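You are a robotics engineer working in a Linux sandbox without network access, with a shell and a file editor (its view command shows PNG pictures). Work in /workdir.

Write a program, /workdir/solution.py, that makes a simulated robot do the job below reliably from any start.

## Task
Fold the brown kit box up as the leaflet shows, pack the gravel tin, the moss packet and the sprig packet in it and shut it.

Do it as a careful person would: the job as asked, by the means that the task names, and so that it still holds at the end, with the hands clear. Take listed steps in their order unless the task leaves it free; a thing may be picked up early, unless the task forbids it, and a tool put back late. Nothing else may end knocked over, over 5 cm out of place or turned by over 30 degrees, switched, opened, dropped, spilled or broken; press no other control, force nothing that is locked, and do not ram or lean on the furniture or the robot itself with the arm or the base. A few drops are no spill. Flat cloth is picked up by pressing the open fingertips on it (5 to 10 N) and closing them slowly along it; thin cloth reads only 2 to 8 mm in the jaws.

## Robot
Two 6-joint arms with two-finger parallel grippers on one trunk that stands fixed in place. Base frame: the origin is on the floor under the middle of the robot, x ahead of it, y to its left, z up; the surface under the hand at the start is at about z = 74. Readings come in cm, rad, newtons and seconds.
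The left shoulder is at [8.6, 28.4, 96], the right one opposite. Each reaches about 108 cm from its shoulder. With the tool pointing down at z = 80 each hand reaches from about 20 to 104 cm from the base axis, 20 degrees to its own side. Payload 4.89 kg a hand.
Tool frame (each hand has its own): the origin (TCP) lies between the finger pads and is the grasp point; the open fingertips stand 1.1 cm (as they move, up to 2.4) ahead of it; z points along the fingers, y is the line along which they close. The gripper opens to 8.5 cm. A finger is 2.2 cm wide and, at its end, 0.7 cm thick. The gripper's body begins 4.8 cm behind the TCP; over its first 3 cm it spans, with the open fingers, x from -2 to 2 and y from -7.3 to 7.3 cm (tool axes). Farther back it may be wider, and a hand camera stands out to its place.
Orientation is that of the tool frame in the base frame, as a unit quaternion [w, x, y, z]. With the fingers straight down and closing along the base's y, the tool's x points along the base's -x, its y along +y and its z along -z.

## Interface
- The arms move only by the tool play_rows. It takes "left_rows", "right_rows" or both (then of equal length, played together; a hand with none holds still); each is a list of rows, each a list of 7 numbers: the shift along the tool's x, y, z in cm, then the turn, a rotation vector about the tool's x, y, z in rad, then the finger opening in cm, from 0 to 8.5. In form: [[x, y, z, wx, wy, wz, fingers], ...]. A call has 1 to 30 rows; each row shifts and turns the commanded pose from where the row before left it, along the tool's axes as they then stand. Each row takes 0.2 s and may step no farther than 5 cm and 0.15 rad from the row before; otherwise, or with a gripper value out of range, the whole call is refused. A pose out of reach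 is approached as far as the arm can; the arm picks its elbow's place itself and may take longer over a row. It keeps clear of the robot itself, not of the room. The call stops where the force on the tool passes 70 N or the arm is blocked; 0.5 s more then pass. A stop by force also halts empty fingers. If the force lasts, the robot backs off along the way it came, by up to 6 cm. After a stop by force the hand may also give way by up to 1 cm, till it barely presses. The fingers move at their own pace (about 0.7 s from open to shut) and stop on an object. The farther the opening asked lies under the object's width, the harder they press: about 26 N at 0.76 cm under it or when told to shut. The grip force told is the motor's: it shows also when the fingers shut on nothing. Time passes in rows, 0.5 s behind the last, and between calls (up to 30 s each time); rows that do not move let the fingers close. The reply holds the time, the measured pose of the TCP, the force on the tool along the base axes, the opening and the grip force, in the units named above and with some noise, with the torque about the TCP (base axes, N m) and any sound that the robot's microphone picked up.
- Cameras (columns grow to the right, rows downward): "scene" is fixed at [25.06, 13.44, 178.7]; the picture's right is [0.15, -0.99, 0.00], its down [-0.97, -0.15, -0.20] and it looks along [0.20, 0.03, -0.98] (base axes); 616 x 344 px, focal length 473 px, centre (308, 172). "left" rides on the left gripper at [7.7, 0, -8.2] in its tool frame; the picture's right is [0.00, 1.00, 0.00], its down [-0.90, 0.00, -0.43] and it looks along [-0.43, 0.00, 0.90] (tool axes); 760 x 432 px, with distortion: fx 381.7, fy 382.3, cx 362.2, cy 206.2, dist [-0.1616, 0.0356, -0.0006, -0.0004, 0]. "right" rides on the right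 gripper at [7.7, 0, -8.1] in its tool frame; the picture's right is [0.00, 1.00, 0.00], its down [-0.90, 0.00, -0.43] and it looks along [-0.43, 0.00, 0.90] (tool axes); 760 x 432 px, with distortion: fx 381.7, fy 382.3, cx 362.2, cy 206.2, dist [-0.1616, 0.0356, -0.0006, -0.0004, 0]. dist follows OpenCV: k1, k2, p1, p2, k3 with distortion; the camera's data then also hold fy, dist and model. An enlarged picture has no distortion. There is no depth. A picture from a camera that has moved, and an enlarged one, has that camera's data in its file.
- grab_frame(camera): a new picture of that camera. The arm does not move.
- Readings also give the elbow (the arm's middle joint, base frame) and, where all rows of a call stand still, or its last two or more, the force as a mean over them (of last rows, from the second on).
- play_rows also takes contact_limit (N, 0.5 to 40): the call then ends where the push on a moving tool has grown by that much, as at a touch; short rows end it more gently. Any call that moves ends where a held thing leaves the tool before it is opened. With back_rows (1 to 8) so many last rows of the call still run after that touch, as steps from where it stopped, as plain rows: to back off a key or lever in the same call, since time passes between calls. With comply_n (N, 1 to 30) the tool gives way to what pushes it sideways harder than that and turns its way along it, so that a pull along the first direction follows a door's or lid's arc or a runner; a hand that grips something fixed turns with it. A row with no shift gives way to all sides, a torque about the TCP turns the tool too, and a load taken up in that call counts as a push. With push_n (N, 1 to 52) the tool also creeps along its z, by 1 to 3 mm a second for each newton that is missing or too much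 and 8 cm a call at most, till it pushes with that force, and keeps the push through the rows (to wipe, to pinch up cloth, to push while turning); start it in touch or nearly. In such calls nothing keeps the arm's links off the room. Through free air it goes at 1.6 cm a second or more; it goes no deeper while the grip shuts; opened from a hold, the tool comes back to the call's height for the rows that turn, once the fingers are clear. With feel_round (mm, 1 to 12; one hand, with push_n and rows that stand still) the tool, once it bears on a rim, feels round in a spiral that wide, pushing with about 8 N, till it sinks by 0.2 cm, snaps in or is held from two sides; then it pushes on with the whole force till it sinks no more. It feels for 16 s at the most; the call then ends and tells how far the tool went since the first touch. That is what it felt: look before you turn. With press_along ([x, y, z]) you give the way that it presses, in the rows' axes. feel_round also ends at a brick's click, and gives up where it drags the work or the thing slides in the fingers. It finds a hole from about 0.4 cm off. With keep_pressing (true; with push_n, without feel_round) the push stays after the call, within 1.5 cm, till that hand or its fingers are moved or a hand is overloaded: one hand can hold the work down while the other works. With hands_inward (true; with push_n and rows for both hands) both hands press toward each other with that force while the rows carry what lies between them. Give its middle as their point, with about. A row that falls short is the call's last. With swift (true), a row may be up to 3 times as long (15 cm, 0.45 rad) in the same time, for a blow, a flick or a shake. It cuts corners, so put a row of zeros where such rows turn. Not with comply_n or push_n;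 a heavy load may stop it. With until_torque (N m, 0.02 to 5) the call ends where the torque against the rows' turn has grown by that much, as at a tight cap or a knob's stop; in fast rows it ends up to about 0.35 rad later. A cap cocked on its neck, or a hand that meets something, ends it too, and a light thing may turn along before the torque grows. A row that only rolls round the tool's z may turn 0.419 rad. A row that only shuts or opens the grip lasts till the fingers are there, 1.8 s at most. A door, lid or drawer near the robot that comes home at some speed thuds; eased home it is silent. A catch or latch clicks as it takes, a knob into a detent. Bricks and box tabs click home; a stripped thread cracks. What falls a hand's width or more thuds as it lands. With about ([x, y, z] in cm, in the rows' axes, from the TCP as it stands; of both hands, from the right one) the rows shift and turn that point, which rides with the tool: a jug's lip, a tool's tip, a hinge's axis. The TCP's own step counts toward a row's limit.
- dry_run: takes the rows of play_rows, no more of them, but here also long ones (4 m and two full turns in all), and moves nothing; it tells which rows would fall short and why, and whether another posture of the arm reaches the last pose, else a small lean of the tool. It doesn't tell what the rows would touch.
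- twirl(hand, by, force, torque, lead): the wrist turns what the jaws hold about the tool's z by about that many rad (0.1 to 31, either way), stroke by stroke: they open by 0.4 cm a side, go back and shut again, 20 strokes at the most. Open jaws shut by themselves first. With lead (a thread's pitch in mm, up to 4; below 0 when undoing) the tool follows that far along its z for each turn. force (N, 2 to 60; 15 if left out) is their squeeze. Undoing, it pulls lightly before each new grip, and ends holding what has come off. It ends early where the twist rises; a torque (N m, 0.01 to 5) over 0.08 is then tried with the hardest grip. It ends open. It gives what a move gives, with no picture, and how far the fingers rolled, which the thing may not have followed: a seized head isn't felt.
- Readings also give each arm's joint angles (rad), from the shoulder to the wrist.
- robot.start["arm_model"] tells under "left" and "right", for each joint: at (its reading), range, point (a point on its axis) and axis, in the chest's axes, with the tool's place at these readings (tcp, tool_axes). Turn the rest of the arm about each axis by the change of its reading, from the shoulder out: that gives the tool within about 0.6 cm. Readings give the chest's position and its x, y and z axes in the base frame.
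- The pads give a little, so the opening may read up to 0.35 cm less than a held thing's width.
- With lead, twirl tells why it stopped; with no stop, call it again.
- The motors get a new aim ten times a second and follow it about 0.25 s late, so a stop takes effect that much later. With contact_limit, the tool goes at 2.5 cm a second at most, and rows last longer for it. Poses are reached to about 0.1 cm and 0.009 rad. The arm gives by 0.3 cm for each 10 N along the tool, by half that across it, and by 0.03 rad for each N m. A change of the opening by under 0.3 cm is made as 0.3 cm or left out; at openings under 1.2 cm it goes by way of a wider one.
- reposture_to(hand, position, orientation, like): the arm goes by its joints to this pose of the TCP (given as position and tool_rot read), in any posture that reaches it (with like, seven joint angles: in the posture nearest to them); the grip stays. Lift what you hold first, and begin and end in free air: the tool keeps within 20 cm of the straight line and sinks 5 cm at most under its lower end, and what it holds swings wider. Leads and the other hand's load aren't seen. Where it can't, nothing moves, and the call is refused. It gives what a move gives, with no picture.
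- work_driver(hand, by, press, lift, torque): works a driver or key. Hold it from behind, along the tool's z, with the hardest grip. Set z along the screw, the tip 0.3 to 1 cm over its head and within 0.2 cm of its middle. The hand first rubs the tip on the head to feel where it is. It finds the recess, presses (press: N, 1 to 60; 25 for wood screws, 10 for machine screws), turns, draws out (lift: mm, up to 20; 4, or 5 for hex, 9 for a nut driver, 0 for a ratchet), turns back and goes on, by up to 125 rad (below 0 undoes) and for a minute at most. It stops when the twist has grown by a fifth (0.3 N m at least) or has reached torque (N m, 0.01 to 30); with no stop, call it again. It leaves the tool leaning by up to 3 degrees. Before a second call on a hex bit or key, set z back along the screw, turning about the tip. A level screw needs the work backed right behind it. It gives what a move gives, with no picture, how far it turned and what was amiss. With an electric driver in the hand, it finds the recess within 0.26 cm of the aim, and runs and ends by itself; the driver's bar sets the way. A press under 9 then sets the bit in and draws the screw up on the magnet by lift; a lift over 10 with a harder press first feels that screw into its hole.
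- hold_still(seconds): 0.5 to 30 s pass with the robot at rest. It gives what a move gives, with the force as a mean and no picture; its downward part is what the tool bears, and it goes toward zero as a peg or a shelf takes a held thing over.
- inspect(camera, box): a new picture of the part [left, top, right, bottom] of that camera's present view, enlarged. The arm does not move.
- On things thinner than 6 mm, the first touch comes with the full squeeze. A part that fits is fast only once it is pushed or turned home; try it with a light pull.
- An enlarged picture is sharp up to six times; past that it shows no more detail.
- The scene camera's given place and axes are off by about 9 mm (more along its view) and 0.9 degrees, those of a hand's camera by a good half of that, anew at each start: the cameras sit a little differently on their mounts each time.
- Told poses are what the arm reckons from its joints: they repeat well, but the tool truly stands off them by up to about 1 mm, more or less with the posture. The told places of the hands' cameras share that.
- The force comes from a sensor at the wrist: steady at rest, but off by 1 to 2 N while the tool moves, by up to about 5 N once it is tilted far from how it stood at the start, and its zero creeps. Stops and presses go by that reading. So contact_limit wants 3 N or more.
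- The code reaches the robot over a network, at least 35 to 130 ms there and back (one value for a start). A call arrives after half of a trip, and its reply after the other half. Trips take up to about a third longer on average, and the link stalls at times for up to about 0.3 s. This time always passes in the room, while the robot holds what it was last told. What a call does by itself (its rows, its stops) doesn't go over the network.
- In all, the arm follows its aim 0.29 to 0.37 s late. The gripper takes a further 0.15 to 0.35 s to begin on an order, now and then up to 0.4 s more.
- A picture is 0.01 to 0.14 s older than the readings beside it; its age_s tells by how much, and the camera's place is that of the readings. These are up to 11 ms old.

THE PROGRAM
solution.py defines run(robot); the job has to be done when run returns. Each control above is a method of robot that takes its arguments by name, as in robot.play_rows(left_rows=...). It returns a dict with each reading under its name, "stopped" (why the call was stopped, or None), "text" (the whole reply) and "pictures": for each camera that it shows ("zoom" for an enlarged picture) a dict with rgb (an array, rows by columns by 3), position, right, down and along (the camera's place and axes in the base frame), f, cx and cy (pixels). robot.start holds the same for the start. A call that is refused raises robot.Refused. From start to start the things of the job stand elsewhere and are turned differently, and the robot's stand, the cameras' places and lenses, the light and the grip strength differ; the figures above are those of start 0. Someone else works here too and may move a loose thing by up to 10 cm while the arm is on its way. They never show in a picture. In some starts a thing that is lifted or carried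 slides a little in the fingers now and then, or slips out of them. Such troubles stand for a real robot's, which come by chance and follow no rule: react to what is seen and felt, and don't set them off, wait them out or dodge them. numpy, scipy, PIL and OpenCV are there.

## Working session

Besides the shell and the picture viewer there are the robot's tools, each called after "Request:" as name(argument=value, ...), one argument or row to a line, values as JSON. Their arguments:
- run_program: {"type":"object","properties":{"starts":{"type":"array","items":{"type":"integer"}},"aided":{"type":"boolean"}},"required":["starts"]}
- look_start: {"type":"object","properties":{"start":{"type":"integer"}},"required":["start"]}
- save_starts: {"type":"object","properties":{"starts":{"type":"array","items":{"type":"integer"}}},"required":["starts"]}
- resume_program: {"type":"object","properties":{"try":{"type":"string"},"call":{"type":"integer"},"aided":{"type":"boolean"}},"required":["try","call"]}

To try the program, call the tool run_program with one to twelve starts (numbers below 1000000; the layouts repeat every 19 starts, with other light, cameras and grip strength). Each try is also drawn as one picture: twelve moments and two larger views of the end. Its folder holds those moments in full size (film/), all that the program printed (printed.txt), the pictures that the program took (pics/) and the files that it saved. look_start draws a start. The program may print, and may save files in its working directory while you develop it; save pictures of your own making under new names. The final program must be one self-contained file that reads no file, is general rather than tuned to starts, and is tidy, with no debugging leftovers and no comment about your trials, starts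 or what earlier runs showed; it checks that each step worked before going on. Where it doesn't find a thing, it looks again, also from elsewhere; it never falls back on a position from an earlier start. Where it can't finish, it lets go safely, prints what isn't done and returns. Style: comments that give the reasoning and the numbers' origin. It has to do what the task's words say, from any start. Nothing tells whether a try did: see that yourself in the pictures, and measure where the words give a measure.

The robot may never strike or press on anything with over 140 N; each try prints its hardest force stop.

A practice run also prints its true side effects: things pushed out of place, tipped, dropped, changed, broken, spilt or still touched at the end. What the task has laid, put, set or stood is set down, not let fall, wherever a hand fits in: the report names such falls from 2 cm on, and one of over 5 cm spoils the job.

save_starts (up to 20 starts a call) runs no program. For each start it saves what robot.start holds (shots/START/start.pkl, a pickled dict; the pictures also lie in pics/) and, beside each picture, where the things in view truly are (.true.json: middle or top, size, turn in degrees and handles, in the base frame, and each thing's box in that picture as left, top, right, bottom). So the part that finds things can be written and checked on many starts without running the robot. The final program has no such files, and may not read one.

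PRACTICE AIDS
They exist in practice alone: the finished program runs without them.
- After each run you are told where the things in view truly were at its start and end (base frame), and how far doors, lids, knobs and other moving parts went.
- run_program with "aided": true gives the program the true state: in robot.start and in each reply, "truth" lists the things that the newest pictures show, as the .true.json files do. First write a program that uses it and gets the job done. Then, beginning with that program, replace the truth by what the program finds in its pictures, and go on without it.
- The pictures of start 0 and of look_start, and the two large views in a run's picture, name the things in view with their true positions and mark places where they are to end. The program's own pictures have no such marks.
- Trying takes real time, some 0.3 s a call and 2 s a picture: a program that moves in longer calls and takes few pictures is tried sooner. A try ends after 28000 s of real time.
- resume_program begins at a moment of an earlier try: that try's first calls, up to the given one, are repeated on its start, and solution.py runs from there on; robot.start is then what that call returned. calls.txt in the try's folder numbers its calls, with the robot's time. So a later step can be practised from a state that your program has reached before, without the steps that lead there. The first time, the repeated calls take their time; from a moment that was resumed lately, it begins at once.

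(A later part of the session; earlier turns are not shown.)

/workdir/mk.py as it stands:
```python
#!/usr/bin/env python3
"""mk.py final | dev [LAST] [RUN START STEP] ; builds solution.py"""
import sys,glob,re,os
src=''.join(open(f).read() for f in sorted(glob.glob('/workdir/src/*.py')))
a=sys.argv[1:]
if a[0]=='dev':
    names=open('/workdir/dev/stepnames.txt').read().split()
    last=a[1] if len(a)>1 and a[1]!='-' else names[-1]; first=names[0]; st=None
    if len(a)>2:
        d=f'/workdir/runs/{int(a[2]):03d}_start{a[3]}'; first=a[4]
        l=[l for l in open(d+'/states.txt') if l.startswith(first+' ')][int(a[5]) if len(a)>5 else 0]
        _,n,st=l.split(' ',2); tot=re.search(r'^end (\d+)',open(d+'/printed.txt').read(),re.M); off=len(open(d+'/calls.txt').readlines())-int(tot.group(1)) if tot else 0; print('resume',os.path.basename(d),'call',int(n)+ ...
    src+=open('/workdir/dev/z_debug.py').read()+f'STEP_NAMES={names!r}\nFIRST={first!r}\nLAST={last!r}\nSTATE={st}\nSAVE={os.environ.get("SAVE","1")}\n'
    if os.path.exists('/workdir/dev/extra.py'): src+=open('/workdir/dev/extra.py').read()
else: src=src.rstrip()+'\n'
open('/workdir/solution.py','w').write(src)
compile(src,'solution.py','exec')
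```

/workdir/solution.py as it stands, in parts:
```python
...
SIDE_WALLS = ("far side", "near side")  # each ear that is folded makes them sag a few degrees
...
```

Request:
resume_program(
  try="103_start1066",
  call=210,
  aided=true,
)

```text
start 1066: the program ran to its end; ended at 1055 s after 413 calls; force stops 0; side effects: none; picture: runs/105_start1066/film.png
truly, at the start (base frame, cm): brown kit box middle [38.6, -2.1, 74.1], turned -2.0 degrees; gravel tin middle [53.0, -34.9, 75.0], turned 10.0 degrees; brown kit box inside top [38.6, -1.9, 74.3], turned -2.0 degrees; moss packet middle [32.3, -33.3, 75.0], turned -73.0 degrees; sprig packet middle [59.2, -15.0, 75.0], turned -122.0 degrees; brown kit box right side middle [50.4, -2.6, 74.1], turned to 0.0 degrees (shut 90.0, open 0.0); brown kit box right back ear middle [50.9, 9.7, 74.1], turned to 0.0 degrees (shut 90.0, open 0.0); brown kit box right front ear middle [50.0, -14.8, 74.1], turned to -0.0 degrees (shut 90.0, open 0.0); leaflet middle [72.2, 20.8, 87.3], turned -86.0 degrees; brown kit box back wall middle [39.1, 10.2, 74.1], turned to -0.0 degrees (shut 90.0, open 0.0); brown kit box front wall middle [38.2, -14.4, 74.1], turned to -0.0 degrees (shut 90.0, open 0.0); brown kit box right lid wing middle [50.3, 21.9, 74.1], turned to 0.0 degrees (shut 90.0, open 0.0); brown kit box wall top middle [38.1, -17.4, 74.1], turned to -0.0 degrees (shut 90.0, open 0.0); brown kit box inner wall middle [38.0, -20.4, 74.1], turned to -0.0 degrees (shut 90.0, open 0.0); brown kit box lid middle [39.5, 22.0, 74.1], turned to 0.0 degrees (shut 90.0, open 0.0); brown kit box left side middle [26.8, -1.7, 74.1], turned to 0.0 degrees (shut 90.0, open 0.0)
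truly, at the end (base frame, cm): brown kit box middle [44.6, 22.9, 74.1], turned 4.0 degrees; gravel tin middle [52.4, -35.0, 76.6], turned 67.0 degrees; brown kit box inside top [44.5, 23.1, 74.3], turned 4.0 degrees; moss packet middle [32.3, -33.3, 75.0], turned -73.0 degrees; sprig packet middle [59.2, -15.0, 75.0], turned -122.0 degrees; brown kit box wall top middle [45.1, 13.5, 79.4], turned to 92.1 degrees (shut 90.0, open 0.0); brown kit box inner wall middle [45.1, 13.9, 76.8], turned to 87.2 degrees (shut 90.0, open 0.0); brown kit box right side middle [53.7, 23.5, 76.8], turned to 89.6 degrees (shut 90.0, open 0.0); brown kit box left side middle [35.4, 22.3, 76.8], turned to 89.4 degrees (shut 90.0, open 0.0); brown kit box front wall middle [45.2, 13.2, 76.8], turned to 89.5 degrees (shut 90.0, open 0.0); brown kit box right front ear middle [51.4, 14.0, 76.8], turned to 89.6 degrees (shut 90.0, open 0.0); brown kit box left front ear middle [38.9, 13.2, 76.8], turned to 89.6 degrees (shut 90.0, open 0.0); brown kit box left back ear middle [37.7, 31.9, 76.8], turned to 87.8 degrees (shut 90.0, open 0.0); brown kit box right back ear middle [50.2, 32.7, 76.8], turned to 87.1 degrees (shut 90.0, open 0.0); brown kit box back wall middle [43.8, 35.2, 74.2], turned to 0.2 degrees (shut 90.0, open 0.0); brown kit box lid middle [43.0, 47.0, 74.2], turned to -0.2 degrees (shut 90.0, open 0.0)
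truly, parts that move: brown kit box right side turns from 90 (shut) to 0 (open) degrees: 0 at the start, 0 to 130.7 on the way, 89.6 at the end; brown kit box right back ear turns from 90 (shut) to 0 (open) degrees: 0 at the start, 0 to 150.4 on the way, 87.1 at the end; brown kit box right front ear turns from 90 (shut) to 0 (open) degrees: -0 at the start, -0 to 139.7 on the way, 89.6 at the end; brown kit box back wall turns from 90 (shut) to 0 (open) degrees: -0 at the start, -0.1 to 90.5 on the way, 0.2 at the end; brown kit box front wall turns from 90 (shut) to 0 (open) degrees: -0 at the start, -0 to 91.2 on the way, 89.5 at the end; brown kit box right lid wing turns from 90 (shut) to 0 (open) degrees: 0 at the start, 0 to 0.2 on the way, 0.2 at the end; brown kit box wall top turns from 90 (shut) to 0 (open) degrees: -0 at the start, -0 to 97.2 on the way, 92.1 at the end; brown kit box inner wall turns from 90 (shut) to 0 (open) degrees: -0 at the start, -0 to 109.1 on the way, 87.2 at the end
start 1066
w 5.2
stood gravel tin (array([  8.62, -57.03,   2.6 ]), 67.0, 84)
Trouble in pack: the gravel tin is nowhere to be seen
Trouble in pack: the gravel tin is nowhere to be seen
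Trouble in pack: the gravel tin is nowhere to be seen
Trouble in pack: the gravel tin is nowhere to be seen
Not done: pack
gravel tin (array([  4.13, -58.14,   2.6 ]), 67.0, 84) False
moss packet (array([-15.82, -55.19,   1.  ]), -73.0, 0) False
sprig packet (array([ 12.16, -38.6 ,   1.  ]), -122.0, 0) False
end 413  NS=89 FS=90 NFE=90 FFE=90 NBE=88 FBE=87 FW=90 WT=92 IW=87
```

Request:
resume_program(
  try="103_start1137",
  call=206,
  aided=true,
)

```text
start 1137: the program ran to its end; ended at 1059 s after 392 calls; force stops 0; side effects: none; picture: runs/106_start1137/film.png
truly, at the start (base frame, cm): brown kit box middle [50.8, 7.7, 74.1], turned 14.0 degrees; gravel tin middle [41.0, -22.1, 75.0], turned -45.0 degrees; brown kit box inside top [50.8, 7.9, 74.3], turned 14.0 degrees; moss packet middle [55.9, -33.4, 75.0], turned 128.0 degrees; sprig packet middle [51.4, -21.4, 75.0], turned -57.0 degrees; brown kit box right back ear middle [59.3, 22.5, 74.1], turned to 0.0 degrees (shut 90.0, open 0.0); leaflet middle [81.3, 2.6, 87.3], turned -100.0 degrees; brown kit box right side middle [62.3, 10.6, 74.1], turned to 0.0 degrees (shut 90.0, open 0.0); brown kit box right lid wing middle [55.4, 34.1, 74.1], turned to 0.0 degrees (shut 90.0, open 0.0); brown kit box back wall middle [47.9, 19.7, 74.1], turned to -0.0 degrees (shut 90.0, open 0.0); brown kit box right front ear middle [65.2, -1.3, 74.1], turned to -0.0 degrees (shut 90.0, open 0.0); brown kit box lid middle [45.0, 31.2, 74.1], turned to 0.0 degrees (shut 90.0, open 0.0); brown kit box front wall middle [53.8, -4.2, 74.1], turned to -0.0 degrees (shut 90.0, open 0.0); brown kit box inner wall middle [55.2, -10.0, 74.1], turned to -0.0 degrees (shut 90.0, open 0.0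); brown kit box wall top middle [54.5, -7.1, 74.1], turned to -0.0 degrees (shut 90.0, open 0.0); brown kit box left back ear middle [36.4, 16.8, 74.1], turned to 0.0 degrees (shut 90.0, open 0.0)
truly, at the end (base frame, cm): brown kit box middle [49.4, 23.3, 74.1], turned 0.0 degrees; gravel tin middle [47.5, 22.4, 76.9], turned -84.0 degrees; brown kit box inside top [49.4, 23.5, 74.3], turned 0.0 degrees; moss packet middle [55.9, -33.4, 75.0], turned 128.0 degrees; brown kit box wall top middle [49.3, 13.9, 79.4], turned to 93.6 degrees (shut 90.0, open 0.0); brown kit box inner wall middle [49.3, 14.3, 76.8], turned to 85.6 degrees (shut 90.0, open 0.0); brown kit box left side middle [40.2, 23.3, 76.8], turned to 89.6 degrees (shut 90.0, open 0.0); brown kit box right side middle [58.5, 23.2, 76.8], turned to 90.1 degrees (shut 90.0, open 0.0); brown kit box front wall middle [49.3, 13.6, 76.8], turned to 89.5 degrees (shut 90.0, open 0.0); brown kit box left front ear middle [43.1, 14.0, 76.8], turned to 89.6 degrees (shut 90.0, open 0.0); brown kit box left back ear middle [43.2, 32.8, 76.8], turned to 87.3 degrees (shut 90.0, open 0.0); brown kit box right front ear middle [55.5, 13.9, 76.8], turned to 89.6 degrees (shut 90.0, open 0.0); brown kit box right back ear middle [55.6, 32.7, 76.8], turned to 87.2 degrees (shut 90.0, open 0.0); brown kit box back wall middle [49.4, 35.6, 74.2], turned to 0.2 degrees (shut 90.0, open 0.0); brown kit box lid middle [49.5, 47.4, 74.2], turned to -0.2 degrees (shut 90.0, open 0.0); brown kit box left lid wing middle [38.7, 47.8, 74.2], turned to 0.2 degrees (shut 90.0, open 0.0)
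truly, parts that move: brown kit box right back ear turns from 90 (shut) to 0 (open) degrees: 0 at the start, -0.6 to 150.8 on the way, 87.2 at the end; brown kit box right side turns from 90 (shut) to 0 (open) degrees: 0 at the start, 0 to 134.5 on the way, 90.1 at the end; brown kit box right lid wing turns from 90 (shut) to 0 (open) degrees: 0 at the start, 0 to 0.3 on the way, 0.2 at the end; brown kit box back wall turns from 90 (shut) to 0 (open) degrees: -0 at the start, -0.1 to 90.5 on the way, 0.2 at the end; brown kit box right front ear turns from 90 (shut) to 0 (open) degrees: -0 at the start, -0.6 to 139.4 on the way, 89.6 at the end; brown kit box lid turns from 90 (shut) to 0 (open) degrees: 0 at the start, -2.5 to 1.1 on the way, -0.2 at the end; brown kit box front wall turns from 90 (shut) to 0 (open) degrees: -0 at the start, -0 to 91.2 on the way, 89.5 at the end; brown kit box inner wall turns from 90 (shut) to 0 (open) degrees: -0 at the start, -0 to 108.7 on the way, 85.6 at the end
start 1137
w 5.19
stood gravel tin (array([-1.78, -0.87,  2.93]), -85.0, 84)
Trouble in pack: the gravel tin is nowhere to be seen
Trouble in pack: the gravel tin is nowhere to be seen
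Trouble in pack: the gravel tin is nowhere to be seen
Trouble in pack: the gravel tin is nowhere to be seen
Not done: pack
gravel tin (array([-1.73, -0.95,  2.93]), -84.0, 84) False
moss packet (array([  7.02, -56.69,   1.03]), 128.0, 0) False
sprig packet None False
end 392  NS=90 FS=90 NFE=90 FFE=90 NBE=87 FBE=87 FW=90 WT=94 IW=86
```

Request:
resume_program(
  try="103_start1141",
  call=192,
  aided=true,
)

```text
start 1141: the program ran to its end; ended at 589 s after 119 calls; force stops 0; side effects: none; picture: runs/107_start1141/film.png
truly, at the start (base frame, cm): brown kit box middle [39.5, 20.8, 74.1], turned 13.0 degrees; gravel tin middle [27.6, -5.4, 75.0], turned -50.0 degrees; brown kit box inside top [39.4, 21.0, 74.3], turned 13.0 degrees; moss packet middle [38.3, -8.5, 75.0], turned -53.0 degrees; sprig packet middle [56.5, -13.7, 75.0], turned -90.0 degrees; leaflet middle [73.6, 33.7, 87.3], turned -98.0 degrees; brown kit box right side middle [51.0, 23.6, 74.1], turned to 0.0 degrees (shut 90.0, open 0.0); brown kit box right back ear middle [48.1, 35.5, 74.1], turned to 0.0 degrees (shut 90.0, open 0.0); brown kit box right front ear middle [53.8, 11.6, 74.1], turned to -0.0 degrees (shut 90.0, open 0.0); brown kit box right lid wing middle [44.3, 47.1, 74.1], turned to 0.0 degrees (shut 90.0, open 0.0); brown kit box back wall middle [36.6, 32.8, 74.1], turned to -0.0 degrees (shut 90.0, open 0.0); brown kit box inner wall middle [43.7, 3.1, 74.1], turned to -0.0 degrees (shut 90.0, open 0.0); brown kit box lid middle [33.9, 44.3, 74.1], turned to 0.0 degrees (shut 90.0, open 0.0); brown kit box front wall middle [42.3, 8.8, 74.1], turned to -0.0 degrees (shut 90.0, open 0.0); brown kit box wall top middle [43.0, 5.9,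 74.1], turned to -0.0 degrees (shut 90.0, open 0.0); brown kit box left back ear middle [25.2, 30.0, 74.1], turned to 0.0 degrees (shut 90.0, open 0.0)
truly, at the end (base frame, cm): brown kit box middle [44.0, 22.1, 74.1], turned -1.0 degrees; gravel tin middle [48.5, 25.2, 75.3], turned -50.0 degrees; brown kit box inside top [44.0, 22.3, 74.3], turned -1.0 degrees; moss packet middle [40.8, 25.2, 75.3], turned 179.0 degrees; sprig packet middle [44.1, 18.6, 75.3], turned -2.0 degrees; brown kit box lid flap middle [44.8, 54.0, 87.2], turned to 0.1 degrees (shut 90.0, open 0.0); brown kit box wall top middle [43.7, 12.7, 79.4], turned to 94.0 degrees (shut 90.0, open 0.0); brown kit box inner wall middle [43.7, 13.1, 76.8], turned to 85.2 degrees (shut 90.0, open 0.0); brown kit box left side middle [34.8, 22.3, 76.8], turned to 89.7 degrees (shut 90.0, open 0.0); brown kit box right side middle [53.1, 21.9, 76.8], turned to 90.2 degrees (shut 90.0, open 0.0); brown kit box front wall middle [43.7, 12.4, 76.8], turned to 89.5 degrees (shut 90.0, open 0.0); brown kit box lid middle [44.5, 44.2, 81.5], turned to -1.5 degrees (shut 90.0, open 0.0); brown kit box left front ear middle [37.5, 12.9, 76.8], turned to 89.6 degrees (shut 90.0, open 0.0); brown kit box left back ear middle [38.0, 31.7, 76.8], turned to 87.5 degrees (shut 90.0, open 0.0); brown kit box right front ear middle [49.9, 12.6, 76.8], turned to 89.6 degrees (shut 90.0, open 0.0); brown kit box right back ear middle [50.4, 31.4, 76.8], turned to 87.2 degrees (shut 90.0, open 0.0)
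truly, parts that move: brown kit box right side turns from 90 (shut) to 0 (open) degrees: 0 at the start, 0 to 132.5 on the way, 90.2 at the end; brown kit box right back ear turns from 90 (shut) to 0 (open) degrees: 0 at the start, -0.2 to 150 on the way, 87.2 at the end; brown kit box right front ear turns from 90 (shut) to 0 (open) degrees: -0 at the start, -0 to 138.2 on the way, 89.6 at the end; brown kit box right lid wing turns from 90 (shut) to 0 (open) degrees: 0 at the start, 0 to 0.4 on the way, 0.4 at the end; brown kit box back wall turns from 90 (shut) to 0 (open) degrees: -0 at the start, -0 to 90.4 on the way, 31.6 at the end; brown kit box inner wall turns from 90 (shut) to 0 (open) degrees: -0 at the start, -0 to 109.1 on the way, 85.2 at the end; brown kit box lid turns from 90 (shut) to 0 (open) degrees: 0 at the start, -1.5 to 1.3 on the way, -1.5 at the end; brown kit box front wall turns from 90 (shut) to 0 (open) degrees: -0 at the start, -0 to 91.2 on the way, 89.5 at the end
start 1141
w 7.31
stood moss packet (array([-1.32, -0.97,  2.52]), -92.0, 90)
Trying again: the moss packet stood on its edge
The box is folded, packed and shut.
gravel tin (array([4.46, 3.18, 1.32]), -50.0, 0) True
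moss packet (array([-3.24,  2.97,  1.32]), 179.0, 180) True
sprig packet (array([ 0.25, -3.54,  1.32]), -2.0, 0) True
end 119  NS=90 FS=90 NFE=90 FFE=90 NBE=88 FBE=87 FW=90 WT=94 IW=85 BW=32 LID=-2
```

```bash
cd /workdir && ./mk.py final && awk 'length>100' solution.py; python3 -m pyflakes solution.py 2>/dev/null; wc -l solution.py; cp -r src dev/src_107
```

```text
1594 solution.py
```

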